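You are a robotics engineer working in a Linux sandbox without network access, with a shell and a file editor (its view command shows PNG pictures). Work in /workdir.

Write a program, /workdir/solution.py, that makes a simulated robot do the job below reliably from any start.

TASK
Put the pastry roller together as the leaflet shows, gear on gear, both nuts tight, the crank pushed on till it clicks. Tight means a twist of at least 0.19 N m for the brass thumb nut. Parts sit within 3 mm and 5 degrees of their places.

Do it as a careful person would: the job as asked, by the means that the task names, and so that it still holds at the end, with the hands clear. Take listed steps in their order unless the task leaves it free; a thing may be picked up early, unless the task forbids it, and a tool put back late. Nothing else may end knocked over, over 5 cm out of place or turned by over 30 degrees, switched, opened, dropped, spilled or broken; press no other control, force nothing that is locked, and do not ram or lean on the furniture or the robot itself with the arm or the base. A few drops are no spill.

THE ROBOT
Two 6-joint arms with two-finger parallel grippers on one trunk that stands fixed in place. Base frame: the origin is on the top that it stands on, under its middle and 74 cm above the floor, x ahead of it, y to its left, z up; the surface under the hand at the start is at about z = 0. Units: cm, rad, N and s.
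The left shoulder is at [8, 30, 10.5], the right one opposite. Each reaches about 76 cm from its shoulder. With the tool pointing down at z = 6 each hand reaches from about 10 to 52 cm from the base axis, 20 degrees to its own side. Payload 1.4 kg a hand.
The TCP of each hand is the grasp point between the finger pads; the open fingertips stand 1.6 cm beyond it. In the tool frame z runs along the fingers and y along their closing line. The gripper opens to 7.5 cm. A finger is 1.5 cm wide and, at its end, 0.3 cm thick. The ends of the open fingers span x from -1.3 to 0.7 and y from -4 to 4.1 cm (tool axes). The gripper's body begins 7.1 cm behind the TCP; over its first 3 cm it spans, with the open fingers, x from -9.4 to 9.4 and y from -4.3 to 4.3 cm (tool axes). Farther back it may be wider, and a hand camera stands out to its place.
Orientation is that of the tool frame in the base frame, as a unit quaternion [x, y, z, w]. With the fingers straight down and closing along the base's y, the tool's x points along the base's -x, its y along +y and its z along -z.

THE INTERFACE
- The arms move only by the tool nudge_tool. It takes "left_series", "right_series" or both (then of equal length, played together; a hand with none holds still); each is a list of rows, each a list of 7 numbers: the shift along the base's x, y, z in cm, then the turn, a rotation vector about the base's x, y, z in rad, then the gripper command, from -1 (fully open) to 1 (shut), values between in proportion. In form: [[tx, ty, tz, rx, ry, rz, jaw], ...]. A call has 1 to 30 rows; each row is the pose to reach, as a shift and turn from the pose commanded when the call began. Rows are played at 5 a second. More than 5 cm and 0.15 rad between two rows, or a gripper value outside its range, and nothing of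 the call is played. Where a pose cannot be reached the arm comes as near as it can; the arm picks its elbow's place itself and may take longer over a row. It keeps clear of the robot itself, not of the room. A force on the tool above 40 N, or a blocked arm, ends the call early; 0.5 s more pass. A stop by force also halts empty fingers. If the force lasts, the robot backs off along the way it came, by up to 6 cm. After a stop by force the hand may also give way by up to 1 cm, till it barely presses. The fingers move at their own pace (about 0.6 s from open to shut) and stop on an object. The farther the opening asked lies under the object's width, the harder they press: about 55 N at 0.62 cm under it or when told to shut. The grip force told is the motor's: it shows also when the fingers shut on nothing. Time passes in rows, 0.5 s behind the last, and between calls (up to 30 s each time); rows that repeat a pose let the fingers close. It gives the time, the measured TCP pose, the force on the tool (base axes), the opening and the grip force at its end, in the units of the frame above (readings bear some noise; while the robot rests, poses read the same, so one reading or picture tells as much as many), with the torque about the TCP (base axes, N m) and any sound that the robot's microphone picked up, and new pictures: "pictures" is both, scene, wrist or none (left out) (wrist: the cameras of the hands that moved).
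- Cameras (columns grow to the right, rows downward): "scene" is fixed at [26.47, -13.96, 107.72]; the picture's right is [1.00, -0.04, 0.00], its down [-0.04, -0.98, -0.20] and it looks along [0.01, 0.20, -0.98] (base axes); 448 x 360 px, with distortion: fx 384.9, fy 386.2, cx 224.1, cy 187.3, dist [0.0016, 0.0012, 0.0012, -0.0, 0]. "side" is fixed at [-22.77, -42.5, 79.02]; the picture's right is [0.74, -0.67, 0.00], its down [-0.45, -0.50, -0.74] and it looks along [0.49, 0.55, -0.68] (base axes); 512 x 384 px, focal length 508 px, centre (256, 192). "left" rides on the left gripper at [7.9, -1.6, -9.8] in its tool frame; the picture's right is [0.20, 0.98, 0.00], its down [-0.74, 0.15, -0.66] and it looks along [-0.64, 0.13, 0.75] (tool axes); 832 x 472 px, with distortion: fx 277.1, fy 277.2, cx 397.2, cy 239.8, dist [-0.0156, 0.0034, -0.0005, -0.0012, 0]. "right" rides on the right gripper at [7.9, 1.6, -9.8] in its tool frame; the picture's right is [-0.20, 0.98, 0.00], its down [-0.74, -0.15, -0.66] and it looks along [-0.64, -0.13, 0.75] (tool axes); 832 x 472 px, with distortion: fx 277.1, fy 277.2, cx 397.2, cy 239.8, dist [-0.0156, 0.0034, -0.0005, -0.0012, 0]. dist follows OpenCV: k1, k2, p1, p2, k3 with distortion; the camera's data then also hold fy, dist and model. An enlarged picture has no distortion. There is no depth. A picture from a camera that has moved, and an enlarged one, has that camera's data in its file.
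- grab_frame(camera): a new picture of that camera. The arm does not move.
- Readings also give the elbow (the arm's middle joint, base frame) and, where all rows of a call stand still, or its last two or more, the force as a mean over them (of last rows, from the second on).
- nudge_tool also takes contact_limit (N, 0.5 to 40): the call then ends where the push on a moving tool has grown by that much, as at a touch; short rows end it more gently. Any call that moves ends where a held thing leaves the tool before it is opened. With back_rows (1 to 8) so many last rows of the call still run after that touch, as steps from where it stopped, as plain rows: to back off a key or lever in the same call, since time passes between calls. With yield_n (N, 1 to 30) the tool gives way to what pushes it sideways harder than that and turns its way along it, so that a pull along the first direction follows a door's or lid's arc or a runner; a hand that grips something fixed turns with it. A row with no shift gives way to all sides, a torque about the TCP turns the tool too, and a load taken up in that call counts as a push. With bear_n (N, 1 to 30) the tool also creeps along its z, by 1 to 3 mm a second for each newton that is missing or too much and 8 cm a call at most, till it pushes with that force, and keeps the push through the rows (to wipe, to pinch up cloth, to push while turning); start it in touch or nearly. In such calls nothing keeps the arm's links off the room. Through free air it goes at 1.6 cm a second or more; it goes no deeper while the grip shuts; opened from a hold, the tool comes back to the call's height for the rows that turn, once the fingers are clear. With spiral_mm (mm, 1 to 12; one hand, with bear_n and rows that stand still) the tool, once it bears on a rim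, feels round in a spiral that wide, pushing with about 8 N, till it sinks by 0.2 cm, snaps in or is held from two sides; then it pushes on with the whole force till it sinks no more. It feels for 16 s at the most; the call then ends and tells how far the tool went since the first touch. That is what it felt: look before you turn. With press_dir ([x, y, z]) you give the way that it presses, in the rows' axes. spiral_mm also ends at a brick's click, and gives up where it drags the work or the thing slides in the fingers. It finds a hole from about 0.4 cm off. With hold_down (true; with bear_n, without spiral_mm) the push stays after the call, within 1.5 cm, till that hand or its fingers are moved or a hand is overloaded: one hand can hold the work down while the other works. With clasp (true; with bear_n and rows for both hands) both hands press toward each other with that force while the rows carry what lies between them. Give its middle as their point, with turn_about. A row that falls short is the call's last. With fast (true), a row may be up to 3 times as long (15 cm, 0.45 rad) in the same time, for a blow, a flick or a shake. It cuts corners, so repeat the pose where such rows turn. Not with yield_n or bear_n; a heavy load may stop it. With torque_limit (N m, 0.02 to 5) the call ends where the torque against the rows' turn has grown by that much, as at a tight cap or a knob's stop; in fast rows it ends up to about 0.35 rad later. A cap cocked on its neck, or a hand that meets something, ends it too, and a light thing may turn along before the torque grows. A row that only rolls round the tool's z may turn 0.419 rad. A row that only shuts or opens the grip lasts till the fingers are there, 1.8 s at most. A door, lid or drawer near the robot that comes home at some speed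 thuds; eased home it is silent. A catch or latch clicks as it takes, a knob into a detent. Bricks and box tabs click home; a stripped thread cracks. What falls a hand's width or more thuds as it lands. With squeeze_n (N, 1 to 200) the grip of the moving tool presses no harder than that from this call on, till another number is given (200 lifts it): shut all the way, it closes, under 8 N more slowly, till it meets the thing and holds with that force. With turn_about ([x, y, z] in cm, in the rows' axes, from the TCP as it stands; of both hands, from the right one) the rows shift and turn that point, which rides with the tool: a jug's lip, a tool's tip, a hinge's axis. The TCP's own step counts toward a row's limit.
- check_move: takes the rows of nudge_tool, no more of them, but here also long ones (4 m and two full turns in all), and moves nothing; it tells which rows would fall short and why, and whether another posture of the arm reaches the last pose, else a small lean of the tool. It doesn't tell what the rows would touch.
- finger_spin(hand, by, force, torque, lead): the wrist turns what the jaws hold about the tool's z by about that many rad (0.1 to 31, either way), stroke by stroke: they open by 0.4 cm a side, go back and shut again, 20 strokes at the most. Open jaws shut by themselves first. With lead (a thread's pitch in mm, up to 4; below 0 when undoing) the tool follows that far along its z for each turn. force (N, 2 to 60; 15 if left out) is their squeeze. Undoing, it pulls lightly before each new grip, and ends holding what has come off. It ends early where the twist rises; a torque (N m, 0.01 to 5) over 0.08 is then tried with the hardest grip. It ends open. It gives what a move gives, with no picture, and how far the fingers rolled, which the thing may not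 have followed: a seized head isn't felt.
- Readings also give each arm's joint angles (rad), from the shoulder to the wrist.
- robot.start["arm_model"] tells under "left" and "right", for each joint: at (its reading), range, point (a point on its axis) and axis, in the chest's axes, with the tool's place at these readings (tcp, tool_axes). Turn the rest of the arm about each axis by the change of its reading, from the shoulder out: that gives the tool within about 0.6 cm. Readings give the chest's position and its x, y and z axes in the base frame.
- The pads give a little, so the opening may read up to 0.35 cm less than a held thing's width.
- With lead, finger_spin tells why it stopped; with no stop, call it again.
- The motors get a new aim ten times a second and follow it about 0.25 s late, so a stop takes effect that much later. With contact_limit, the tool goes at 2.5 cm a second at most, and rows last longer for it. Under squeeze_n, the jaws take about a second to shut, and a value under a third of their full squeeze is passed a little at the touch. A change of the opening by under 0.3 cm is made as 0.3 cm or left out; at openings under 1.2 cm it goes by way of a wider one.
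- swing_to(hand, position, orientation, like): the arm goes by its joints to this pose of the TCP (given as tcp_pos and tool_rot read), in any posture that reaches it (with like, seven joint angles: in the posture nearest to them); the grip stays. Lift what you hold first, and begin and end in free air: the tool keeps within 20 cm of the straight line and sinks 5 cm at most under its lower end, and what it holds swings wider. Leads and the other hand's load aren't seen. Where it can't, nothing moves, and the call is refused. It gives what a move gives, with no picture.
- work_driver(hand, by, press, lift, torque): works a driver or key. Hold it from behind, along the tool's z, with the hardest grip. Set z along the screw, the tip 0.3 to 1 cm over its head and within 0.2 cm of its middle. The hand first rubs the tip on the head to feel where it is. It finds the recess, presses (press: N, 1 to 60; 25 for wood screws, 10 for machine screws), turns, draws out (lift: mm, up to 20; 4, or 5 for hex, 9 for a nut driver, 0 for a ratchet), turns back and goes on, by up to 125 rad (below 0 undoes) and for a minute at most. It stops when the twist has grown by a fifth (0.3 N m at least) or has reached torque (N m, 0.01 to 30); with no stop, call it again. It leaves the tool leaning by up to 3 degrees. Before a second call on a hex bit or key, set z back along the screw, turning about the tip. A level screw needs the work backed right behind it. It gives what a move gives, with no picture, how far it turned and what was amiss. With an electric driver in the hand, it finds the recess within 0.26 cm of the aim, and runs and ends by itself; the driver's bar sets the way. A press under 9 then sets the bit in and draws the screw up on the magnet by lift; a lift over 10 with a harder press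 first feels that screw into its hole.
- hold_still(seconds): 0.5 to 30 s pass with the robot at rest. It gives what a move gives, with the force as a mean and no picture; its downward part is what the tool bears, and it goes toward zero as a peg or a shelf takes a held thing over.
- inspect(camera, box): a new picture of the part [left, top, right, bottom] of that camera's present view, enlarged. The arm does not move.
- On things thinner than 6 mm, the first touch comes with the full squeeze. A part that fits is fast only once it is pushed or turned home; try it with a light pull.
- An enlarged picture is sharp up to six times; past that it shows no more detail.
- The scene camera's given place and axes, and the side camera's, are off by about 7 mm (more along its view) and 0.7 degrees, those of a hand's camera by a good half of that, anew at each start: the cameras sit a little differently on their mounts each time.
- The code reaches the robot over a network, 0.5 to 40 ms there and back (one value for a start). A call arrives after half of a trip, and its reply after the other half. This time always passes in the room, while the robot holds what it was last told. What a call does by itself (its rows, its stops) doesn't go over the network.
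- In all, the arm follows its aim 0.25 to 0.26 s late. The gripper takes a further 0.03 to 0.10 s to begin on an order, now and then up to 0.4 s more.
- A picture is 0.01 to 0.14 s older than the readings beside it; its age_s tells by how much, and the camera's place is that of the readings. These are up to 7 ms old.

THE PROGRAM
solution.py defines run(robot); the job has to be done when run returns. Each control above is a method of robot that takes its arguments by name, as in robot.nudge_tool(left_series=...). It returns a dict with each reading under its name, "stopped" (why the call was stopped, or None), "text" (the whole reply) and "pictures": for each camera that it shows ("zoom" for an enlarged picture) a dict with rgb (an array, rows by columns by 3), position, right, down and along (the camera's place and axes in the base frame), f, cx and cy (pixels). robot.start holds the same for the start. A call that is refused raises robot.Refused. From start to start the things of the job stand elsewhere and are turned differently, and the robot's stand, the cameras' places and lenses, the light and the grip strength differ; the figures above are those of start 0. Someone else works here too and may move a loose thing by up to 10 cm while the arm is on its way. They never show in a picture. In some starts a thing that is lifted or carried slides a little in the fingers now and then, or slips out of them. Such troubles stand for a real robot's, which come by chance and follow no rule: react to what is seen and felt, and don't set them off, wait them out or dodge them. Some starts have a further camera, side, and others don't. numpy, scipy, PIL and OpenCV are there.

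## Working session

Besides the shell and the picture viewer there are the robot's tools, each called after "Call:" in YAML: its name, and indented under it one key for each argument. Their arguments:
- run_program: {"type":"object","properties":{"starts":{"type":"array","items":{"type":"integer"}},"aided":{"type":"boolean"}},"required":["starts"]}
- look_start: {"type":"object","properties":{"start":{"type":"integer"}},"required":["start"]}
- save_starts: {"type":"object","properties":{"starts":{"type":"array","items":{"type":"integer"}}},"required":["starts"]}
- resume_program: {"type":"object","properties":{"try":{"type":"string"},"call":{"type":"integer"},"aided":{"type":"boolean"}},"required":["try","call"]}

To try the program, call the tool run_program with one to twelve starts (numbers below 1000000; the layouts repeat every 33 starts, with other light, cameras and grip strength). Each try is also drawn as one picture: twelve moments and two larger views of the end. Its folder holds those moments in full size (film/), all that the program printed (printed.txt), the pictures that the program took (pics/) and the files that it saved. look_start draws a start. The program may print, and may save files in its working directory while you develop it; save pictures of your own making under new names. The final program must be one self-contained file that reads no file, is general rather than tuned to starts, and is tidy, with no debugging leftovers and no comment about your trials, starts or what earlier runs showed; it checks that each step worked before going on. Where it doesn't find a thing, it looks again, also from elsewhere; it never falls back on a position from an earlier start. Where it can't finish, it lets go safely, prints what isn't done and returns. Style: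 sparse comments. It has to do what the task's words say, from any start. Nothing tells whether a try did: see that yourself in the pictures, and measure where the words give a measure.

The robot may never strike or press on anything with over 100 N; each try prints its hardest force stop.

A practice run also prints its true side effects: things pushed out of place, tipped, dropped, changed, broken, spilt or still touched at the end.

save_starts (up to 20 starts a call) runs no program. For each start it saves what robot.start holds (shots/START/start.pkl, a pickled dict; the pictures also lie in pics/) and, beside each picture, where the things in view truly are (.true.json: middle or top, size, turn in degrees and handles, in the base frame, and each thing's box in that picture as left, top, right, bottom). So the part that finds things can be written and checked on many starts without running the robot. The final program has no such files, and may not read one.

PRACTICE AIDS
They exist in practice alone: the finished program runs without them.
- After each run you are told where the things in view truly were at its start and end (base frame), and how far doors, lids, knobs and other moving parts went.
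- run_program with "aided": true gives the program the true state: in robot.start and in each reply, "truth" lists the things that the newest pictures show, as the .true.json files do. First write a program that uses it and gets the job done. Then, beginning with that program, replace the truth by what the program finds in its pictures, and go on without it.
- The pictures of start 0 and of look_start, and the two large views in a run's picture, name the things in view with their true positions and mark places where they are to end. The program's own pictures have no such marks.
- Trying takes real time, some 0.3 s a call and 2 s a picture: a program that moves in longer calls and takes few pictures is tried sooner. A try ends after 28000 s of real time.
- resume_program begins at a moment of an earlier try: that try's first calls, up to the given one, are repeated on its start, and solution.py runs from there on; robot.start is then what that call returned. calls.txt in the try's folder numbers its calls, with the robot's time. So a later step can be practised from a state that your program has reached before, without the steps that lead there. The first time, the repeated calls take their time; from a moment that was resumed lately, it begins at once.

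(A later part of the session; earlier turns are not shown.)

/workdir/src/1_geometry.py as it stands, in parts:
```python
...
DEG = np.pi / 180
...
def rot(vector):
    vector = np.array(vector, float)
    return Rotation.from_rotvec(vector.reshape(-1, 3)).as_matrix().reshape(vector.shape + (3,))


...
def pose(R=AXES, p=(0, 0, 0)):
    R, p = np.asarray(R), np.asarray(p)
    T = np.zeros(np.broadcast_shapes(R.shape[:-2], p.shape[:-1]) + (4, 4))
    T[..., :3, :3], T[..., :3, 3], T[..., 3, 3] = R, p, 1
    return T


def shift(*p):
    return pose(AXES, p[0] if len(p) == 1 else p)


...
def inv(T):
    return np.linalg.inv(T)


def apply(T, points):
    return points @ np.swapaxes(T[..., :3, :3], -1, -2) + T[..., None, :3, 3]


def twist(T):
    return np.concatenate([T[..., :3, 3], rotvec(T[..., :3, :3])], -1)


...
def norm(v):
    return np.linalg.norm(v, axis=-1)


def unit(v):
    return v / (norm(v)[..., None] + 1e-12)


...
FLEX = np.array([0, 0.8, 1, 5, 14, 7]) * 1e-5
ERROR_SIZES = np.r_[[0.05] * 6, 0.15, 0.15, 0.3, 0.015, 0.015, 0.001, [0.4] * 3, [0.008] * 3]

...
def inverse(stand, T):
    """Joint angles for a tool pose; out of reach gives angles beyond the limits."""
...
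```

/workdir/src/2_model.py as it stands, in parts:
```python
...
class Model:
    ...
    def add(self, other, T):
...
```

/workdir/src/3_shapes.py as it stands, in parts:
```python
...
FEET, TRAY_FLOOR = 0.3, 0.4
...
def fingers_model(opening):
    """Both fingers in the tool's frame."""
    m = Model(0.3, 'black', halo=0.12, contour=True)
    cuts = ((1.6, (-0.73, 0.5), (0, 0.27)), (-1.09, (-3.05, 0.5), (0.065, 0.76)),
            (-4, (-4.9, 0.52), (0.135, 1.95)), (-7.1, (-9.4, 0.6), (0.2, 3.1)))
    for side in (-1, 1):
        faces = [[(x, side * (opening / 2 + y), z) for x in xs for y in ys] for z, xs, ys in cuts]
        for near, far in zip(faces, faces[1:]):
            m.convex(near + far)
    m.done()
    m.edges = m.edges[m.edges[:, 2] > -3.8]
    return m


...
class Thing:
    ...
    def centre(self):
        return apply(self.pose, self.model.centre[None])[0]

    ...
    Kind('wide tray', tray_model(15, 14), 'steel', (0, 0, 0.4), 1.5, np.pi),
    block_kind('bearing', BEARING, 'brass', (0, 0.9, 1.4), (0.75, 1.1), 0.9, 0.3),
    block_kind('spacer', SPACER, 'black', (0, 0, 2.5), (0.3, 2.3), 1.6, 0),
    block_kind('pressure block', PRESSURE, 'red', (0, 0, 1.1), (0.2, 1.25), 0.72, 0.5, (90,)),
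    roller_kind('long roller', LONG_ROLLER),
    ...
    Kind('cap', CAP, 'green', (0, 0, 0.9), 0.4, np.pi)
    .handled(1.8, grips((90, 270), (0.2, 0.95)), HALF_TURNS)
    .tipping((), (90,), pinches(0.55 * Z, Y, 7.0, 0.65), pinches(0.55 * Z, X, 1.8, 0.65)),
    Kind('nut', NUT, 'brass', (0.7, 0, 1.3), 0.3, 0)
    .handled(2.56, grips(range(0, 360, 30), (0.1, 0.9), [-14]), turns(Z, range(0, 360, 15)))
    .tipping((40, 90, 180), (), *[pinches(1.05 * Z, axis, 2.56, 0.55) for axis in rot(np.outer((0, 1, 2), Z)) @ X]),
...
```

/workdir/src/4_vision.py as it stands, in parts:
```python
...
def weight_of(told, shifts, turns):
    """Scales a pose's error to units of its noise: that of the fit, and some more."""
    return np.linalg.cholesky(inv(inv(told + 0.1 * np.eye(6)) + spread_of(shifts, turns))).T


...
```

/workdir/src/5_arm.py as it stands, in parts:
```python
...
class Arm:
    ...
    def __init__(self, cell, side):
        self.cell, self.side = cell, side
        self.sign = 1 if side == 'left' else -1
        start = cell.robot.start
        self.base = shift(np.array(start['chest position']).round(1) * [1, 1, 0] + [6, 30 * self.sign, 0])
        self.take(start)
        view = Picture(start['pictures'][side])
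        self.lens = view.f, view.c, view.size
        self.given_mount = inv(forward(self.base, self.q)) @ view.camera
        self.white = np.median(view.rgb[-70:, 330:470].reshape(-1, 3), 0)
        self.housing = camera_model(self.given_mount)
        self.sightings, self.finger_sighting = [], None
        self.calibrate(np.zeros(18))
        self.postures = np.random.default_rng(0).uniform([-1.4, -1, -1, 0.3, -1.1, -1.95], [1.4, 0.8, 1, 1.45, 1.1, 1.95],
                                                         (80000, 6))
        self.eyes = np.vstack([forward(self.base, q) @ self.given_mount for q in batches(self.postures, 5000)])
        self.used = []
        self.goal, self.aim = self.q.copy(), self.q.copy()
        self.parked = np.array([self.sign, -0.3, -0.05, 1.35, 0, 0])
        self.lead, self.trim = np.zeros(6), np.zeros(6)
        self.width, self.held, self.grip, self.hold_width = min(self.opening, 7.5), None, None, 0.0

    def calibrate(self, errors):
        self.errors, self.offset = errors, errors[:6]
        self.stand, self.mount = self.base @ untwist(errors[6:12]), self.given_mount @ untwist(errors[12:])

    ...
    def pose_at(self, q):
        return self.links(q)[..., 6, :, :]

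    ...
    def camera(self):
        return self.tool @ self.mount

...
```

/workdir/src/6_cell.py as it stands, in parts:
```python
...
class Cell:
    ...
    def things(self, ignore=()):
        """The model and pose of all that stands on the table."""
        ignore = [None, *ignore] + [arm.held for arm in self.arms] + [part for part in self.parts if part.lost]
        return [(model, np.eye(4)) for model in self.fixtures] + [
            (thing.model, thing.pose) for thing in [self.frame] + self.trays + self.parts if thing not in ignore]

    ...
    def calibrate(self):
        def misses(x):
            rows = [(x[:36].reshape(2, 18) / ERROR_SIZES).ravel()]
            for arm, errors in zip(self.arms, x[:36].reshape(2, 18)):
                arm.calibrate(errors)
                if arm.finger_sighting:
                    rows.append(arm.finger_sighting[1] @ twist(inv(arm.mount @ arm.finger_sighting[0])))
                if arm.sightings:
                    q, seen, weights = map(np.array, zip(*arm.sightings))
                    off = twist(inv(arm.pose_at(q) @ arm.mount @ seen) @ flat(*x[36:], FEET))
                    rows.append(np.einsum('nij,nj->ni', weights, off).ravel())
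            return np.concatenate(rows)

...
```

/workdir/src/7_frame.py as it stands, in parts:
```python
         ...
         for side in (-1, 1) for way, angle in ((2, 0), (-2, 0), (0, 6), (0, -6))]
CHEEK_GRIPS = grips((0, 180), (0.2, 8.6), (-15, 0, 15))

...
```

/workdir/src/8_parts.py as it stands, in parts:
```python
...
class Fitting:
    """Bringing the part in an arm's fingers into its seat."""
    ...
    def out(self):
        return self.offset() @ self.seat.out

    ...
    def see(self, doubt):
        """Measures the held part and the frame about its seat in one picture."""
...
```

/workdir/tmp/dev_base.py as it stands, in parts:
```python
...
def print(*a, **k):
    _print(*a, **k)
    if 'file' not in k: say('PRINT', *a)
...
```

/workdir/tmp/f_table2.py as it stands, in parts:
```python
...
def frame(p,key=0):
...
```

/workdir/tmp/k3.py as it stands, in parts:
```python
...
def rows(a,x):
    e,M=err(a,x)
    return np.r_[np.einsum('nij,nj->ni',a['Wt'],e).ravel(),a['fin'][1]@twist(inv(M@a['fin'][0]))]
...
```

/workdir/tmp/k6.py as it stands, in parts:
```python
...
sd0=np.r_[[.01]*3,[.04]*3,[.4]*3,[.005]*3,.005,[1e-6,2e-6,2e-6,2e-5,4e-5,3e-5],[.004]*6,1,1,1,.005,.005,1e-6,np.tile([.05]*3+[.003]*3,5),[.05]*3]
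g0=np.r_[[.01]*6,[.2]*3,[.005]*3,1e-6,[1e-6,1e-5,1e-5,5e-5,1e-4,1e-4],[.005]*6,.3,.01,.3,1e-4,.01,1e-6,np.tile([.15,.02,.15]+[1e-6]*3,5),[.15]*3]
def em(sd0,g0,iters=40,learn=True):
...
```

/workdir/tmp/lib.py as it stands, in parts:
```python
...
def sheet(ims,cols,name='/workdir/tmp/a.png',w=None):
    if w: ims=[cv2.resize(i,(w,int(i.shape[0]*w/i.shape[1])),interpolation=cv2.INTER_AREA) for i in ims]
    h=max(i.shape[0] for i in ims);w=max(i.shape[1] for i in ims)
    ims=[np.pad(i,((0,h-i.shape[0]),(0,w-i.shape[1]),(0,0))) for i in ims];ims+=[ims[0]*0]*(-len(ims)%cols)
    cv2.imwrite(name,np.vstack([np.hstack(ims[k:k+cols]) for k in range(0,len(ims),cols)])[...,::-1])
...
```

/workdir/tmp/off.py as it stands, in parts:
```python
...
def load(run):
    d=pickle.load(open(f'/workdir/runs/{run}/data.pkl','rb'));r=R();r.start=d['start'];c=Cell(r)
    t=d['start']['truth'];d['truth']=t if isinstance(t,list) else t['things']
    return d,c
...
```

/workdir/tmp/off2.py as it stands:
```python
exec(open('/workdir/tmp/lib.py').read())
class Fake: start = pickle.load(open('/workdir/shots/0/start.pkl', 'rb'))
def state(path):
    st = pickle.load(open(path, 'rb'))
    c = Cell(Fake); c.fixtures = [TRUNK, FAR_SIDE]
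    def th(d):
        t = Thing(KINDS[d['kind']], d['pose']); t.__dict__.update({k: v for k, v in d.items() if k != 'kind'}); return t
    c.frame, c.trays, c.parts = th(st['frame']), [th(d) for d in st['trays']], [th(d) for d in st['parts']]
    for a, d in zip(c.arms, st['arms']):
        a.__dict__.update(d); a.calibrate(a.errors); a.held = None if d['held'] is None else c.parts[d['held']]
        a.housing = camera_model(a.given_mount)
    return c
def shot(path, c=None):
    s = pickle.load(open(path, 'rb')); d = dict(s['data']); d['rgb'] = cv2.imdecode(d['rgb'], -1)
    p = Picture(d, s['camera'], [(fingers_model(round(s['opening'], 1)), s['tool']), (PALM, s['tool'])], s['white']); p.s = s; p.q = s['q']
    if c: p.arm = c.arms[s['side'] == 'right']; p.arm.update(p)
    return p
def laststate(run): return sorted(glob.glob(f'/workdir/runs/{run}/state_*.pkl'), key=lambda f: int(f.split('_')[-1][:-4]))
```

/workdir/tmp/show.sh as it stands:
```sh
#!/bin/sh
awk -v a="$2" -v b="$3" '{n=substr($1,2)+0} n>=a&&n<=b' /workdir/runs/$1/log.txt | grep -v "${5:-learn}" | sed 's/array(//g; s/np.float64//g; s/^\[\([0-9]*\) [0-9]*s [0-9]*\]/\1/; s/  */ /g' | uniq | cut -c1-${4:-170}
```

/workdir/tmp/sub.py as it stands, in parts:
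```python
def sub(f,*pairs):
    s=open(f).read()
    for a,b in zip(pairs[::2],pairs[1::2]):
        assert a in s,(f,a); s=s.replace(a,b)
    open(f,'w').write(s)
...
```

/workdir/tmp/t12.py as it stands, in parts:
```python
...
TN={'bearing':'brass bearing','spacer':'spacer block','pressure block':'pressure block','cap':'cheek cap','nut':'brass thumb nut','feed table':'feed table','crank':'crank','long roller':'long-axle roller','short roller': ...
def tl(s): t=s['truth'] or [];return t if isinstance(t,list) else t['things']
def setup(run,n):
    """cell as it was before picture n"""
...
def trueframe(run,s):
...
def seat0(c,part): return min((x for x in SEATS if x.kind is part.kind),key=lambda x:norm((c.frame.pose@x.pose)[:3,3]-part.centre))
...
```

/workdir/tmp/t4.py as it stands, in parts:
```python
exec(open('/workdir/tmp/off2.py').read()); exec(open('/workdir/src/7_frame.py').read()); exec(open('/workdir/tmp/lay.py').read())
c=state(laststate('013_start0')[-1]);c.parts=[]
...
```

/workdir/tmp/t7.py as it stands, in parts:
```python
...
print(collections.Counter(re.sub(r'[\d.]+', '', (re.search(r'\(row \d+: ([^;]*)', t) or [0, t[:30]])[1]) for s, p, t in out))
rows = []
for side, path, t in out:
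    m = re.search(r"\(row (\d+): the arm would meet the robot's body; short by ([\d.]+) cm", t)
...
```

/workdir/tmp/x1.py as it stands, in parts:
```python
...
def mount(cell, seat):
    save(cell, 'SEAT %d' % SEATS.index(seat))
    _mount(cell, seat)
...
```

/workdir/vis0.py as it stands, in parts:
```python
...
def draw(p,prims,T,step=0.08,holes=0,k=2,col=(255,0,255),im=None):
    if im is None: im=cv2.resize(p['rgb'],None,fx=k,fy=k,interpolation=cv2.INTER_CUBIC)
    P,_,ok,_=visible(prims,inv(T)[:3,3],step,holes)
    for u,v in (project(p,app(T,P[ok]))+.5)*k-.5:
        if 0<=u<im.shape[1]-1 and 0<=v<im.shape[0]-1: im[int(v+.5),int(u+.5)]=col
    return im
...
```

```bash
cd /workdir && cat > tmp/k7.py <<'EOF'
exec(open('/workdir/tmp/k6.py').read().split("if __name__")[0])
sd=sd0.copy();sd[13:25]=1e-12;sd[31:]=1e-9
base=np.full(64,1e-12);base[[1,2,3,25,27,29,61,63]]=g0[[1,2,3,25,27,29,61,63]]
L=[31,33,37,39,43,45,49,51,55,57]
for name,idx in(('base',[]),('flex',range(14,19)),('gain',range(19,25)),('link',L),('flex+link',[*range(14,19),*L]),('flex+gain',range(14,25)),('all',[*range(14,25),*L])):
    g=base.copy();g[list(idx)]=g0[list(idx)];print('==',name);r=em(sd,g,15)
    mu=r[0];print('  off',(mu[:6]*57).round(2),'flex',(mu[13:19]*1e5).round(1),'gain',(mu[19:25]*100).round(2),'stand',mu[[25,27,29]]*[1,1,57],'L',mu[L].round(2),'tool',mu[61:].round(2))
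EOF
OMP_NUM_THREADS=1 python tmp/k7.py; python - <<'EOF'
import pickle,numpy as np
np.set_printoptions(precision=3,suppress=True,linewidth=200)
for s in (0,1):
    st=pickle.load(open(f'/workdir/shots/{s}/start.pkl','rb'));print(st['arm_model']['left'])
EOF
```

```text
== base
chi [ 3.642  8.632 22.63  74.441] tcp [-0.148  0.008  0.108] [0.113 0.068 0.073]
  off [ 0.    0.32 -0.14  0.2  -0.    0.  ] flex [0. 0. 0. 0. 0. 0.] gain [ 0.  0. -0. -0. -0. -0.] stand [ 0.254 -0.151 -0.962] L [ 0. -0.  0. -0.  0.  0. -0. -0. -0. -0.] tool [ 0.12 -0.   -0.09]
== flex
chi [ 3.55   8.396 20.753 80.572] tcp [-0.152  0.01   0.095] [0.109 0.066 0.07 ]
  off [ 0.    0.3  -0.38  0.24 -0.    0.  ] flex [0.  0.1 0.6 0.3 1.7 3.9] gain [ 0.  0. -0. -0. -0.  0.] stand [ 0.256 -0.164 -0.976] L [ 0. -0.  0. -0.  0.  0.  0. -0. -0. -0.] tool [ 0.13 -0.   -0.06]
== gain
chi [ 3.463  8.427 18.689 67.61 ] tcp [-0.16   0.015  0.104] [0.101 0.061 0.064]
  off [ 0.    0.25 -0.1   0.24 -0.    0.  ] flex [ 0. -0.  0. -0. -0.  0.] gain [ 0.08  0.03 -0.13 -0.2  -0.08 -0.01] stand [ 0.282 -0.169 -0.987] L [ 0. -0.  0. -0.  0.  0.  0. -0. -0. -0.] tool [ 0.13 -0.   -0.07]
== link
chi [ 3.64   8.451 20.122 78.677] tcp [-0.152  0.008  0.112] [0.104 0.064 0.068]
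  off [ 0.    0.27 -0.01  0.14 -0.    0.  ] flex [0. 0. 0. 0. 0. 0.] gain [ 0.  0. -0. -0. -0. -0.] stand [ 0.252 -0.098 -0.958] L [-0.   -0.03  0.04 -0.05  0.02  0.03 -0.05 -0.01 -0.04 -0.01] tool [ 0.13 -0.   -0.04]
== flex+link
chi [ 3.605  8.4   18.514 67.374] tcp [-0.152  0.01   0.109] [0.101 0.062 0.066]
  off [ 0.    0.2  -0.05  0.15 -0.    0.  ] flex [0.  0.1 0.2 0.4 1.9 4.7] gain [ 0.  0. -0. -0. -0.  0.] stand [ 0.255 -0.103 -0.98 ] L [ 0.03 -0.04  0.04 -0.04  0.01  0.03 -0.05 -0.01 -0.03 -0.01] tool [ 0.13 -0.   -0.03]
== flex+gain
chi [ 3.641  8.04  19.039 60.216] tcp [-0.146  0.015  0.116] [0.097 0.059 0.06 ]
  off [ 0.    0.85 -1.08  0.44  0.    0.  ] flex [ 0.  -1.8  2.4 -1.5 -1.7  2.6] gain [ 0.09  1.4  -0.16 -0.17 -0.14 -0.01] stand [ 0.283 -0.26  -0.979] L [ 0. -0.  0. -0.  0.  0.  0. -0. -0. -0.] tool [ 0.13 -0.   -0.08]
== all
chi [ 3.568  8.013 16.199 48.706] tcp [-0.147  0.006  0.112] [0.097 0.062 0.061]
  off [ 0.    0.67 -0.21  0.42  0.    0.  ] flex [ 0.  -2.6  1.5 -5.3 -2.4  6.5] gain [ 0.07  1.66 -0.76 -0.96 -0.17  0.  ] stand [ 0.27  -0.317 -0.989] L [-0.11 -0.09  0.13  0.16  0.22  0.16  0.06 -0.04 -0.03 -0.04] tool [ 0.13 -0.   -0.03]
{'at': [0.01082, 0.44157, 0.00017, 1.33745, 1.383, 1.56434, 0.01065], 'range': [[-2.58309, 3.01942], [-1.53589, 2.05949], [0.0, 0.0], [0.03491, 3.05433], [-1.53589, 1.53589], [0.03491, 3.10669], [-2.05949, 2.05949]], 'point': [[6.0, 30.0, -4.09], [8.0, 29.98, 0.0], [8.0, 29.98, 0.0], [19.28, 29.85, 23.87], [44.49, 29.58, 24.67], [48.29, 29.54, 17.2], [44.27, 29.56, 13.75]], 'axis': [[0.0, 0.0, -1.0], [0.0109, 0.9999, 0.0], [0.0, 0.0, 0.0], [0.0109, 0.9999, 0.0], [0.0109, 0.9999, 0.0], [0.9997, -0.0109, -0.0205], [0.0206, 0.0062, 0.9998]], 'slides': [False, False, False, False, False, False, False], 'tcp': [39.6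, 29.48, 0.74], 'tool_axes': [[-0.9998, 0.0002, 0.0206], [0.0001, 1.0, -0.0062], [-0.0206, -0.0062, -0.9998]]}
{'at': [0.00942, 0.44209, 0.00017, 1.3357, 1.38125, 1.5619, 0.01134], 'range': [[-2.58309, 3.01942], [-1.53589, 2.05949], [0.0, 0.0], [0.03491, 3.05433], [-1.53589, 1.53589], [0.03491, 3.10669], [-2.05949, 2.05949]], 'point': [[6.0, 30.0, -4.09], [8.0, 29.98, 0.0], [8.0, 29.98, 0.0], [19.29, 29.87, 23.87], [44.5, 29.64, 24.71], [48.32, 29.6, 17.24], [44.31, 29.61, 13.78]], 'axis': [[0.0, 0.0, -1.0], [0.0094, 1.0, 0.0], [0.0, 0.0, 0.0], [0.0094, 1.0, 0.0], [0.0094, 1.0, 0.0], [0.9998, -0.0094, -0.0174], [0.0174, 0.0087, 0.9998]], 'slides': [False, False, False, False, False, False, False], 'tcp': [39.68, 29.49, 0.76], 'tool_axes': [[-0.9998, -0.0019, 0.0175], [-0.0021, 1.0, -0.0087], [-0.0174, -0.0087, -0.9998]]}
```

```bash
cd /workdir && cp -r src tmp/src_bak5 && cat > tmp/k8.py <<'EOF'
exec(open('/workdir/tmp/off2.py').read())
D={**pickle.load(open('tmp/k0.pkl','rb')),**pickle.load(open('tmp/k1.pkl','rb'))}
seen=set();E=[];EF=[]
for run,d in sorted(D.items())[::-1]:
    s=run.split('start')[1]
    if s in seen or None in [f and 1 for f in d['fing'].values()]: continue
    seen.add(s);c=state(laststate(run)[0])
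    for a in c.arms:
        a.calibrate(np.zeros(18));f=d['fing'][a.side];a.finger_sighting=(f[0]@shift(-float(sys.argv[1]),0,0),f[1])
        a.sightings=[(o[2],o[3],weight_of(o[4],.04,.12*DEG)) for o in d['obs'] if o[0]==a.side and o[1]=='frame'][:int(sys.argv[2])]
    c.calibrate();c.calibrate();out=[]
    for a in c.arms:
        e=[twist(inv(o[6])@a.pose_at(o[2])@a.mount@o[3]) for o in d['obs'] if o[0]==a.side and o[1]=='parts']
        if e: E.append(np.median(e,0)*[1,1,1,57,57,57]);out.append(E[-1][:3].round(2))
    EF.append(twist(inv([o[6] for o in d['obs'] if o[1]=='frame'][0])@c.frame.pose))
E=np.array(E);print('parts rms',np.sqrt((E**2).mean(0)),'max',np.abs(E).max(0),'mean',E.mean(0));EF=np.array(EF);print('frame',EF.std(0),np.abs(EF).max(0))
EOF
export OMP_NUM_THREADS=1; python tmp/k8.py 0 8
cat > tmp/ed.py <<'EOF'
exec(open('/workdir/tmp/sub.py').read())
sub('src/1_geometry.py',"ERROR_SIZES = np.r_[[0.05] * 6, 0.15, 0.15, 0.3, 0.015, 0.015, 0.001, [0.4] * 3, [0.008] * 3]",
"""HOME = pose(rot(np.pi * Y), (33.6, 0, 11.5))  # here the tool's position is read rightly
ERROR_MEANS = np.r_[0, 0.005, -0.002, np.zeros(7), -0.017, np.zeros(7)]  # joint offsets, stand, camera mount
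ERROR_SIZES = np.r_[[0.007] * 3, [0.05] * 3, [2] * 3, 0.004, 0.007, 0.001, [0.4] * 3, [0.005] * 3]""")
sub('src/3_shapes.py',"""((1.6, (-0.73, 0.5), (0, 0.27)), (-1.09, (-3.05, 0.5), (0.065, 0.76)),
            (-4, (-4.9, 0.52), (0.135, 1.95)), (-7.1, (-9.4, 0.6), (0.2, 3.1)))""","""((1.6, (-0.61, 0.62), (0, 0.27)), (-1.09, (-2.93, 0.62), (0.065, 0.76)),
            (-4, (-4.78, 0.64), (0.135, 1.95)), (-7.1, (-9.3, 0.72), (0.2, 3.1)))""",
"(0.75, 1.1)","(0.63, 1.1)","(0.3, 2.3)","(0.2, 2.3)","(0.2, 1.25)","(0.1, 1.25)","(0.2, 0.95)","(0.1, 0.95)","(0.1, 0.9), [-14]","(0, 0.9), [-14]")
sub('src/7_frame.py',"(0.2, 8.6)","(0.1, 8.6)")
sub('src/5_arm.py',"self.calibrate(np.zeros(18))","self.calibrate(ERROR_MEANS)")
sub('src/6_cell.py',"""            rows = [(x[:36].reshape(2, 18) / ERROR_SIZES).ravel()]
""","""            rows = []
""","""                arm.calibrate(errors)
""","""                arm.calibrate(errors)
                rows.append((errors - ERROR_MEANS) / ERROR_SIZES)
                rows.append((arm.pose_at(inverse(np.eye(4), HOME)) - arm.base @ HOME)[:3, 3] / 0.12)
""")
EOF
python tmp/ed.py; python tmp/k8.py 0.12 8;python tmp/k8.py 0.12 5; cat tmp/t12.py tmp/c5.py tmp/c1.py
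```

```text
parts rms [0.988 0.457 0.058 0.271 0.15  1.189] max [2.664 1.202 0.17  1.609 0.513 2.774] mean [-0.336  0.089  0.014 -0.071  0.005 -0.019]
frame [0.682 0.667 0.    0.    0.    0.021] [1.94  1.783 0.    0.    0.    0.046]
parts rms [0.095 0.073 0.055 0.273 0.151 0.215] max [0.244 0.143 0.145 1.612 0.514 0.519] mean [ 0.061  0.031  0.012 -0.067  0.005 -0.085]
frame [0.081 0.053 0.    0.    0.    0.005] [0.165 0.109 0.    0.    0.    0.011]
parts rms [0.102 0.087 0.067 0.269 0.171 0.254] max [0.256 0.199 0.194 1.507 0.457 0.541] mean [ 0.045  0.043  0.014 -0.06   0.015 -0.063]
frame [0.085 0.068 0.    0.    0.    0.006] [0.207 0.186 0.    0.    0.    0.014]
exec(open('/workdir/tmp/off2.py').read())
import re
say=lambda *a:0
TN={'bearing':'brass bearing','spacer':'spacer block','pressure block':'pressure block','cap':'cheek cap','nut':'brass thumb nut','feed table':'feed table','crank':'crank','long roller':'long-axle roller','short roller':'short-axle roller'}
def tl(s): t=s['truth'] or [];return t if isinstance(t,list) else t['things']
def setup(run,n):
    """cell as it was before picture n"""
    c=state([f for f in laststate(run) if int(f.split('_')[-1][:-4])<=n][-1]);p=shot(f'/workdir/runs/{run}/shots/%04d.pkl'%n,c);s=p.s
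    for a in c.arms: a.held=None
    arm=p.arm;arm.q=arm.goal=s['q'];arm.opening=s['opening'];F=c.frame.pose=s['things'][0][1]
    c.parts=[Thing(KINDS[k],T) for k,T in s['things'][1:]]
    for t in c.parts:
        if any(norm((inv(F)@t.pose)[:3,3]-x.pose[:3,3])<.01 for x in SEATS): t.seat=inv(F)@t.pose
    if s['held']:
        arm.held=Thing(KINDS[s['held'][0]],s['tool']@s['held'][1]);arm.grip=s['held'][1].copy();c.parts.append(arm.held)
    return c,arm,p
def sees(run):
    L=open(f'/workdir/runs/{run}/log.txt').read()
    a=sorted({int(x) for x in re.findall(r'\[(\d+) \S+ \S+\] see_held',L)}&{int(x) for x in re.findall(r'\[(\d+) \S+ \S+\] see_frame',L)})
    return [(n,.4 if re.search(r'\[%d \S+ \S+\] see_held 0.09'%n,L) else .08 if re.search(r'\[%d \S+ \S+\] see_held 0.04'%n,L) else .2) for n in a]
def trueframe(run,s):
    F=[x for x in tl(s) if 'frame' in x['name']]
    if not F: return None
    last=[pickle.load(open(f,'rb')) for f in sorted(glob.glob(f'/workdir/runs/{run}/shots/*.pkl'))[-40:]] if run not in CACHE else CACHE[run];CACHE[run]=last
    yaw=F[0]['yaw']*DEG
    for z in last:
        B=[x['centre'] for x in tl(z) if x['name'] in('cheek cap','spacer block','brass bearing') and x['centre'][2]>6]
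        if len(B)==6:
            B=np.array(B)[:,:2];side=np.sign((B-B.mean(0))@[np.cos(yaw),np.sin(yaw)]);d=side@B;y=np.arctan2(d[1],d[0])
            if abs(wrap(y-yaw))<.6*DEG: yaw=y
            break
    return flat(*F[0]['centre'][:2],yaw,FEET)
CACHE={}
def seat0(c,part): return min((x for x in SEATS if x.kind is part.kind),key=lambda x:norm((c.frame.pose@x.pose)[:3,3]-part.centre))
def evaluate(run,kinds=None):
    out=[];carry=None
    for n,doubt in sees(run):
        c,arm,p=setup(run,n);part=arm.held
        if kinds and part.kind.name not in kinds: continue
        Ft=trueframe(run,p.s);cand=[x['centre'] for x in tl(p.s) if x['name']==TN[part.kind.name]]
        if doubt==.4:
            m=(c.frame.pose@seat0(c,part).pose)[:3,3];r=m-arm.camera[:3,3];c.place_frame(shift(r*(FEET+seat0(c,part).pose[2,3]-m[2])/r[2])@c.frame.pose)
        elif carry: c.place_frame(carry[0]);arm.grip=carry[1]
        seat=min((x for x in SEATS if x.kind is part.kind),key=lambda x:norm((c.frame.pose@x.pose)[:3,3]-part.centre))
        f=Fitting.__new__(Fitting);f.cell,f.arm,f.seat,f.part,f.twin,f.level=c,arm,seat,part,np.eye(4),FEET;arm.look=lambda *a:p
        f.pictures=carry[2] if doubt!=.4 and carry else []
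        try: f.see(doubt)
        except Failed: continue
        carry=c.frame.pose,arm.grip,f.pictures
        if Ft is None or not cand or doubt==.4: continue
        ct=min(cand,key=lambda x:norm(np.array(x)-part.centre))
        e=apply(inv(c.frame.pose),part.centre[None])[0]-apply(inv(Ft),np.array([ct]))[0]
        ray=unit(inv(c.frame.pose)[:3,:3]@(part.centre-arm.camera[:3,3]))
        out.append((part.kind.name,run[-2:],n,e,e@ray,norm(e-ray*(e@ray))))
    return out
if __name__=='__main__':
    runs=sys.argv[2:];res=sum([evaluate(r,os.environ.get('KINDS','bearing,spacer,pressure block,cap,nut,feed table').split(',')) for r in runs],[])
    pickle.dump(res,open(f'/workdir/tmp/res{sys.argv[1]}.pkl','wb'))
exec(open('/workdir/tmp/t12.py').read().split("if __name__")[0])
run=sys.argv[1]
for n in map(int,sys.argv[2:]):
    s=pickle.load(open(f'/workdir/runs/{run}/shots/%04d.pkl'%n,'rb'));T=tl(s)
    F=[x for x in T if 'frame' in x['name']][0]
    B=np.array([x['centre'] for x in T if x['name'] in('cheek cap','spacer block','brass bearing','pressure block') and x['centre'][2]>6])
    N=[x for x in T if 'nut' in x['name'] and x['centre'][2]>15.3]
    x=N[0];near=B[norm(B[:,:2]-x['centre'][:2])<6].mean(0)
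    print(n,F['centre'],F['yaw'],'nut rel. stud',(rot(-F['yaw']*DEG*Z)@(x['centre']-near))[:2]-[0,2.5],'out',round(x['centre'][2]-15.14,2),'tilt',x.get('tilt'))
exec(open('/workdir/tmp/t12.py').read().split("if __name__")[0])
say=print
for run,n in [('029_start5',117),('029_start5',119),('029_start5',146),('029_start5',180),('029_start1',192),('029_start5',254),('029_start6',118),('029_start6',202)]:
    c,arm,p=setup(run,n);print('--',run,n,arm.held.kind.name);g=arm.grip.copy()
    print(see_held(c,arm,p,.097),twist(inv(g)@arm.grip)*[1,1,1,57,57,57])
for run,n in [('029_start22',493),('029_start22',517),('029_start3',338),('029_start3',669)]:
    try: c,arm,p=setup(run,n)
    except Exception as e: print(run,n,e);continue
    print('--',run,n);print(c.see_frame([p]),c.frame.pose[:3,3],trueframe(run,p.s)[:3,3])
```

```bash
cd /workdir && cat > tmp/st.py <<'EOF'
import glob,re,sys,collections
S=collections.defaultdict(list)
for f in sorted(sum([glob.glob(f'/workdir/runs/{r}_*/log.txt') for r in sys.argv[1:]],[])):
    L=open(f).read()
    for blk in L.split('FETCH ')[1:]:
        name=re.split(' left| right',blk)[0]
        s=''.join('|' if w=='before' else 'a' for w in re.findall(r'\] (before|after) ',blk))
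        if s: S[name].append(s[1:])
for k,v in S.items(): print(k,len(v),dict(collections.Counter(v).most_common()))
EOF
python tmp/st.py 029 030; tmp/show.sh 030_start1 330 420 150 'learn\|stroke\|tight\|lowest'
```

```text
feed table 16 {'a': 13, 'aaaa|a': 2, 'aaaaa|a': 1}
bearing 34 {'a': 34}
long roller 16 {'a': 16}
spacer 31 {'a': 31}
short roller 15 {'a': 15}
pressure block 30 {'a': 29, 'aaaa|aaa': 1}
cap 25 {'a': 20, 'aa': 2, 'aaaa': 1, 'aaa': 1, 'aaaa|a': 1}
nut 31 {'a': 17, 'aaaaa|aaaaa|aaaaa': 8, 'aaaa': 2, 'aaaaa|a': 1, 'aaaa|aaaa|aaaa|aaaa': 1, 'aaaa|aaaa|aaaa|a': 1, 'aaaa|aaaa': 1}
crank 5 {'a': 3, 'aaaa': 1, 'aa': 1}
330 gauge pressure block 0.75 [ 0.01 0.01 0.08 -0.53 0.18 0.75] [0.01 0.02 0.04]
330 saved SEAT 8
330 FETCH pressure block left [-0. -0.14 2.19] [ 0. 0.34 -0.94] [0. 0. 0.] ([24.45, 34.9 ]), (-134.45767352888873))
332 confirm pressure block 0.7 0.62 [ 0.05 0.23 0.24 0.01 -0. 0. ]
335 gripped 2.61 [-0.02 -0.03 0.1 ]
336 see_held 0.15 0.7 [-0.03 -0.06 -0.06 0.44 0.04 -0.02] 120
340 see_held 0.1 0.68 [-0. -0. 0. -0.44 0.2 -0.1 ] 119
341 laid [0.08 0.02 0.3 ]
343 FETCH pressure block left [-0. -0.37 2.23] [ 0. 0.17 -0.98] [ 0. 0. 180.] False
346 confirm pressure block 0.68 0.74 [-0.03 0.02 0.05 0. -0.01 -0. ]
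349 gripped 2.57 [0.13 0.03 0.17]
350 see_held 0.15 0.72 [ 0.02 0.04 0.01 -0.16 0.45 -0.51] 128
354 see_held 0.09666666666666666 0.72 [-0.02 0.06 -0.05 1.06 0.12 0.13] 127
354 see_frame 0.54 [-0.06 -0.04 0.04 -0.09 -0.37 -0.17] 0.2677322975635122
356 see_held 0.043333333333333335 0.72 [ 0.01 -0.03 0.04 -0.41 -0.06 0.01] 123
356 see_frame 0.48 [-0. -0.05 0.02 -0.01 0.03 -0.05] 0.29263813655704063
357 before [-0.02 0.01 1.63]
358 after [-0.01 0.09 0.86]
359 seated 0.5 [-0.01 0.09 0.43] [1.9, -2.5, 2.6]
362 gauge pressure block 0.74 [-0.05 0.01 0.09 -0.33 0.16 0.02] [ 0.01 0.03 -0.07]
362 saved SEAT 9
362 FETCH cap left [0. 0.54 1.89] [-0. -0.34 -0.94] [0. 0. 0.] False
364 confirm cap 0.73 0.99 [ 0.11 0.02 -0.07 0. -0.01 0. ]
367 gripped 1.72 [ 0.06 -0.04 0.09]
368 see_held 0.15 0.73 [-0.01 -0.04 0.02 -0.35 -0.52 -0.46] 145
372 see_held 0.09666666666666666 0.7 [ 0.01 -0.05 -0.02 -0.13 -0.44 -0.04] 139
372 see_frame 0.51 [ 0.06 -0.01 0.02 0.05 -0.02 0.09] 0.3143585523690237
374 see_held 0.043333333333333335 0.75 [-0.01 0.01 0.01 0.05 0.4 0.05] 149
374 see_frame 0.52 [0.03 0.04 0.04 0.39 0.38 0.09] 0.28409994875306066
377 before [-0.03 -0. 2.69]
378 after [-0.08 -0.04 1.67]
379 seated 0.0 [-0.07 -0.08 0.01] [1.6, -1.5, 1.8]
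382 gauge cap 0.71 [-0.02 -0.01 -0.02 -0.71 0.56 -0.04] [ 0.02 -0.16 -0.11]
382 saved SEAT 10
382 FETCH cap left [0. 0.54 1.89] [-0. -0.34 -0.94] [0. 0. 0.] False
384 confirm cap 0.76 0.99 [ 0.07 0.02 -0.07 0.01 -0. 0.01]
388 gripped 1.72 [-0.02 -0.03 -0.06]
389 see_held 0.15 0.77 [-0.02 -0.04 0.01 -0.34 -0.15 -0.27] 148
393 see_held 0.09666666666666666 0.73 [ 0. -0.04 -0.01 -0.16 0.12 -0.03] 141
393 see_frame 0.6 [-0.05 -0.09 0.03 -0.62 -0.26 -0.29] 0.2990795651997962
395 see_held 0.043333333333333335 0.75 [ 0. 0. -0. 0.02 0.05 0.01] 145
395 see_frame 0.62 [ 0.02 0.05 0.01 0.3 0.37 -0.04] 0.35791250968084987
398 before [-0.01 -0.03 2.75]
399 after [-0.07 0.02 1.4 ]
400 seated 0.0 [-0.1 -0.06 0.02] [4.0, -1.5, 2.9]
403 gauge cap 0.65 [-0.09 0.16 0.22 -0.97 1.26 -0.52] [ 0.03 -0.33 -0.37]
403 saved SEAT 11
403 FETCH nut left [-0.3 0.17 1.87] [ 0.21 -0.12 -0.97] [ 0. 0. -45.] False
405 confirm nut 0.68 1.09 [ 0.12 0.08 -0.24 -0. 0. 0.04]
408 gripped 2.48 [-0.04 0. 0.23]
409 see_held 0.15 0.7 [ 0.09 -0.03 0.13 -0.05 -0.13 0.01] 87
413 see_held 0.09666666666666666 0.7 [-0.04 0.02 0.03 0.28 0.18 0. ] 87
413 see_frame 0.52 [ 0.06 -0.06 -0.12 -0.14 -0.26 0.35] 0.2904969690851339
415 see_held 0.043333333333333335 0.73 [ 0.01 -0. -0.01 -0.05 -0.08 -0. ] 89
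415 see_frame 0.56 [ 0.02 -0.01 -0. 0.1 -0.08 -0.21] 0.29212232914259056
416 before [-0.01 0.04 1.59]
417 after [-0.03 -0.03 0.53]
418 on stud [-0.03 -0.03 0.52]
```

```bash
cd /workdir && cat > tmp/st2.py <<'EOF'
import glob,re,sys,collections
for f in sorted(sum([glob.glob(f'/workdir/runs/{r}_*/log.txt') for r in sys.argv[2:]],[])):
    L=open(f).read()
    for blk in L.split('FETCH ')[1:]:
        name=re.split(' left| right',blk)[0]
        if name!=sys.argv[1]: continue
        m=re.findall(r'\[(\d+) \S+ \S+\] (before|after|on stud) \[(.*?)\]',blk)
        if m: print(f.split('/')[-2],m[0][0],' '.join(w[0][0]+v.split()[2] for n,w,v in m[:11]), 'thud' in blk)
EOF
python tmp/st2.py nut 029 030
```

```text
029_start1 375 b1.48 a0.53 o0.52 False
029_start1 456 b1.76 a1.57 a1.57 a1.57 a1.59 a1.58 b1.56 a1.46 a1.46 a1.46 a1.46 False
029_start1 515 b1.67 a1.37 a1.37 a1.38 a1.38 a1.41 b1.59 a1.54 a1.55 a1.55 a1.56 False
029_start1 565 b1.65 a1.41 a1.42 a1.42 a1.42 a1.42 b1.59 a1.48 a1.49 a1.49 a1.49 False
029_start1 631 b1.52 a1.43 a1.42 a1.43 a1.42 a1.43 b1.52 a1.47 a1.45 a1.46 a1.46 False
029_start1 684 b1.6 a1.4 a1.4 a1.41 a1.41 a1.42 b1.63 a1.49 a1.5 a1.49 a1.5 False
029_start1 742 b1.56 a1.41 a1.42 a1.44 a1.43 a1.43 b1.6 a1.48 a1.46 a1.46 a1.47 False
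029_start22 344 b1.58 a0.61 o0.35 False
029_start22 405 b1.74 a0.61 o0.22 False
029_start3 424 b1.65 a0.74 o0.73 False
029_start3 513 b1.67 a1.6 a1.62 a1.62 a1.62 a1.6 b1.61 a1.5 a1.49 a1.48 a1.48 False
029_start3 568 b1.56 a1.42 a1.43 a1.42 a1.42 a1.43 b1.62 a0.82 o0.79 False
029_start5 392 b1.63 a0.57 o0.27 False
029_start5 456 b1.62 a1.51 a1.53 a1.53 a1.52 a1.53 b1.62 a1.54 a1.54 a1.55 a1.54 False
029_start5 515 b1.65 a0.79 o0.79 False
029_start6 345 b1.58 a0.63 o0.62 False
029_start6 413 b1.64 a0.84 o0.84 False
030_start1 416 b1.59 a0.53 o0.52 False
030_start1 497 b1.61 a0.51 o0.5 False
030_start12 419 b1.53 a0.6 o0.59 False
030_start12 503 b1.61 a0.59 o0.59 False
030_start33 559 b1.61 a1.18 a1.17 a1.11 a1.18 b1.7 a1.28 a1.29 a1.28 a0.97 b1.59 True
030_start33 648 b1.54 a0.54 o0.52 False
030_start37 435 b1.59 a0.61 o0.61 False
030_start37 496 b1.67 a1.29 a1.29 a1.28 a0.71 o0.61 False
030_start42 442 b1.57 a1.15 a1.19 a0.87 a0.9 b1.58 a1.28 a1.28 a1.26 a0.88 b1.67 False
030_start42 557 b1.63 a0.7 o0.68 True
030_start47 436 b1.67 a1.23 a1.24 a1.14 a1.03 b1.57 a1.33 a1.35 a0.94 a0.73 o0.65 False
030_start47 540 b1.57 a0.69 o0.51 False
030_start6 356 b1.62 a1.13 a0.89 a0.86 a0.8 o0.44 False
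030_start6 423 b1.68 a0.47 o0.47 False
```

```bash
cd /workdir && export OMP_NUM_THREADS=1; (KINDS=cap,nut python tmp/t12.py A 030_start1 030_start6 030_start12 030_start37 &  KINDS=cap,nut python tmp/t12.py B 030_start42 030_start47 030_start33 029_start1 029_start5; wait) 2>&1 | tail -5; cat > tmp/r12.py <<'EOF'
import pickle,numpy as np,sys
np.set_printoptions(precision=2,suppress=True)
R=sum([pickle.load(open(f'/workdir/tmp/res{k}.pkl','rb')) for k in sys.argv[1]],[])
for k in sorted({r[0] for r in R}):
    r=[x for x in R if x[0]==k];e=np.array([x[3] for x in r]);h=np.linalg.norm(e[:,:2],axis=1)
    print(k,len(r),'mean',e.mean(0),'horiz pct',np.percentile(h,[50,80,95,100]),'along',np.median([x[4] for x in r]).round(2),np.percentile(np.abs([x[4] for x in r]),[50,80,100]),'z',np.percentile(np.abs(e[:,2]),[50,80,100]))
    if len(sys.argv)>2: print('   ',[(x[1],x[2],x[3].round(2).tolist()) for x in r if np.linalg.norm(x[3][:2])>.25])
EOF
python tmp/r12.py AB 1
```

```text
cap 20 mean [-0.01  0.02  0.  ] horiz pct [0.06 0.1  0.15 0.18] along 0.02 [0.03 0.08 0.2 ] z [0.04 0.05 0.11]
    []
nut 73 mean [-0.05 -0.14 -0.04] horiz pct [0.09 0.31 0.72 1.26] along 0.05 [0.07 0.29 1.02] z [0.05 0.09 0.15]
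    [('t6', 355, [-0.03, -0.28, -0.15]), ('42', 449, [-0.12, -0.3, -0.12]), ('42', 451, [-0.15, -0.25, -0.06]), ('42', 461, [-0.16, -0.28, -0.14]), ('42', 463, [-0.15, -0.36, -0.1]), ('42', 473, [-0.09, -0.32, -0.08]), ('42', 475, [-0.08, -0.26, -0.04]), ('42', 554, [0.26, -1.23, -0.09]), ('47', 433, [-0.07, -0.38, 0.01]), ('47', 443, [-0.07, -0.39, -0.06]), ('47', 445, [-0.04, -0.43, 0.05]), ('33', 556, [-0.09, -0.35, -0.02]), ('33', 566, [-0.13, -0.53, -0.11]), ('33', 568, [-0.14, -0.4, -0.1]), ('33', 578, [-0.21, -0.62, -0.11]), ('33', 580, [-0.2, -0.78, -0.09]), ('33', 589, [-0.24, -0.97, -0.06]), ('33', 591, [-0.24, -0.94, -0.05])]
```

```bash
cd /workdir && export OMP_NUM_THREADS=1; cat > tmp/c6.py <<'EOF'
exec(open('/workdir/tmp/t12.py').read().split("if __name__")[0])
say=print;ims=[]
for a in sys.argv[1:]:
    r,s,n,d=a.split(':');run=f'0{r}_start{s}';n=int(n)
    c,arm,p=setup(run,n);part=arm.held;seat=seat0(c,part)
    f=Fitting.__new__(Fitting);f.cell,f.arm,f.seat,f.part,f.twin,f.level=c,arm,seat,part,np.eye(4),FEET;arm.look=lambda *a:p
    f.see(float(d));Ft=trueframe(run,p.s);ct=min([x['centre'] for x in tl(p.s) if x['name']==TN[part.kind.name]],key=lambda x:norm(np.array(x)-part.centre))
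    print(a,'err',apply(inv(c.frame.pose),part.centre[None])[0]-apply(inv(Ft),np.array([ct]))[0],'ray',unit(inv(c.frame.pose)[:3,:3]@(part.centre-arm.camera[:3,3])))
    k=640/p.size[0];p.blockers=c.things([c.frame])+[(part.model,part.pose)];im=draw(p,[(seat.landmark,c.frame.pose)],k);p.blockers=c.things();ims.append(draw(p,[(part.model,part.pose)],k,im))
sheet(ims,2)
EOF
python tmp/c6.py 30:47:433:.08 30:33:556:.08 30:6:355:.08 30:1:415:.08
```

```text
see_held 0.043333333333333335 0.7 [ 0.002 -0.004 -0.002  0.035 -0.076  0.002] 91
see_frame 0.9 [-0.009  0.013  0.003  0.189 -0.018  0.205] 0.2493689452938069
30:47:433:.08 err [-0.069 -0.375  0.014] ray [-0.056 -0.786 -0.616]
see_held 0.043333333333333335 0.83 [ 0.001 -0.002 -0.015  0.2    0.144 -0.001] 100
see_frame 0.57 [ 0.08   0.209  0.003 -0.131 -0.028 -0.018] 0.2749633957340818
30:33:556:.08 err [-0.091 -0.351 -0.017] ray [-0.091 -0.757 -0.647]
see_held 0.043333333333333335 0.79 [-0.014  0.008 -0.001  0.059  0.204  0.009] 98
see_frame 0.74 [-0.03   0.134  0.002  0.023 -0.644 -0.352] 0.3519376393658314
30:6:355:.08 err [-0.027 -0.263 -0.137] ray [-0.061 -0.767 -0.638]
see_held 0.043333333333333335 0.73 [ 0.007 -0.005 -0.009 -0.049 -0.08  -0.002] 89
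see_frame 0.56 [ 0.019 -0.006 -0.002  0.103 -0.076 -0.213] 0.29212232914259056
30:1:415:.08 err [-0.044 -0.078 -0.102] ray [ 0.329 -0.685 -0.65 ]
```

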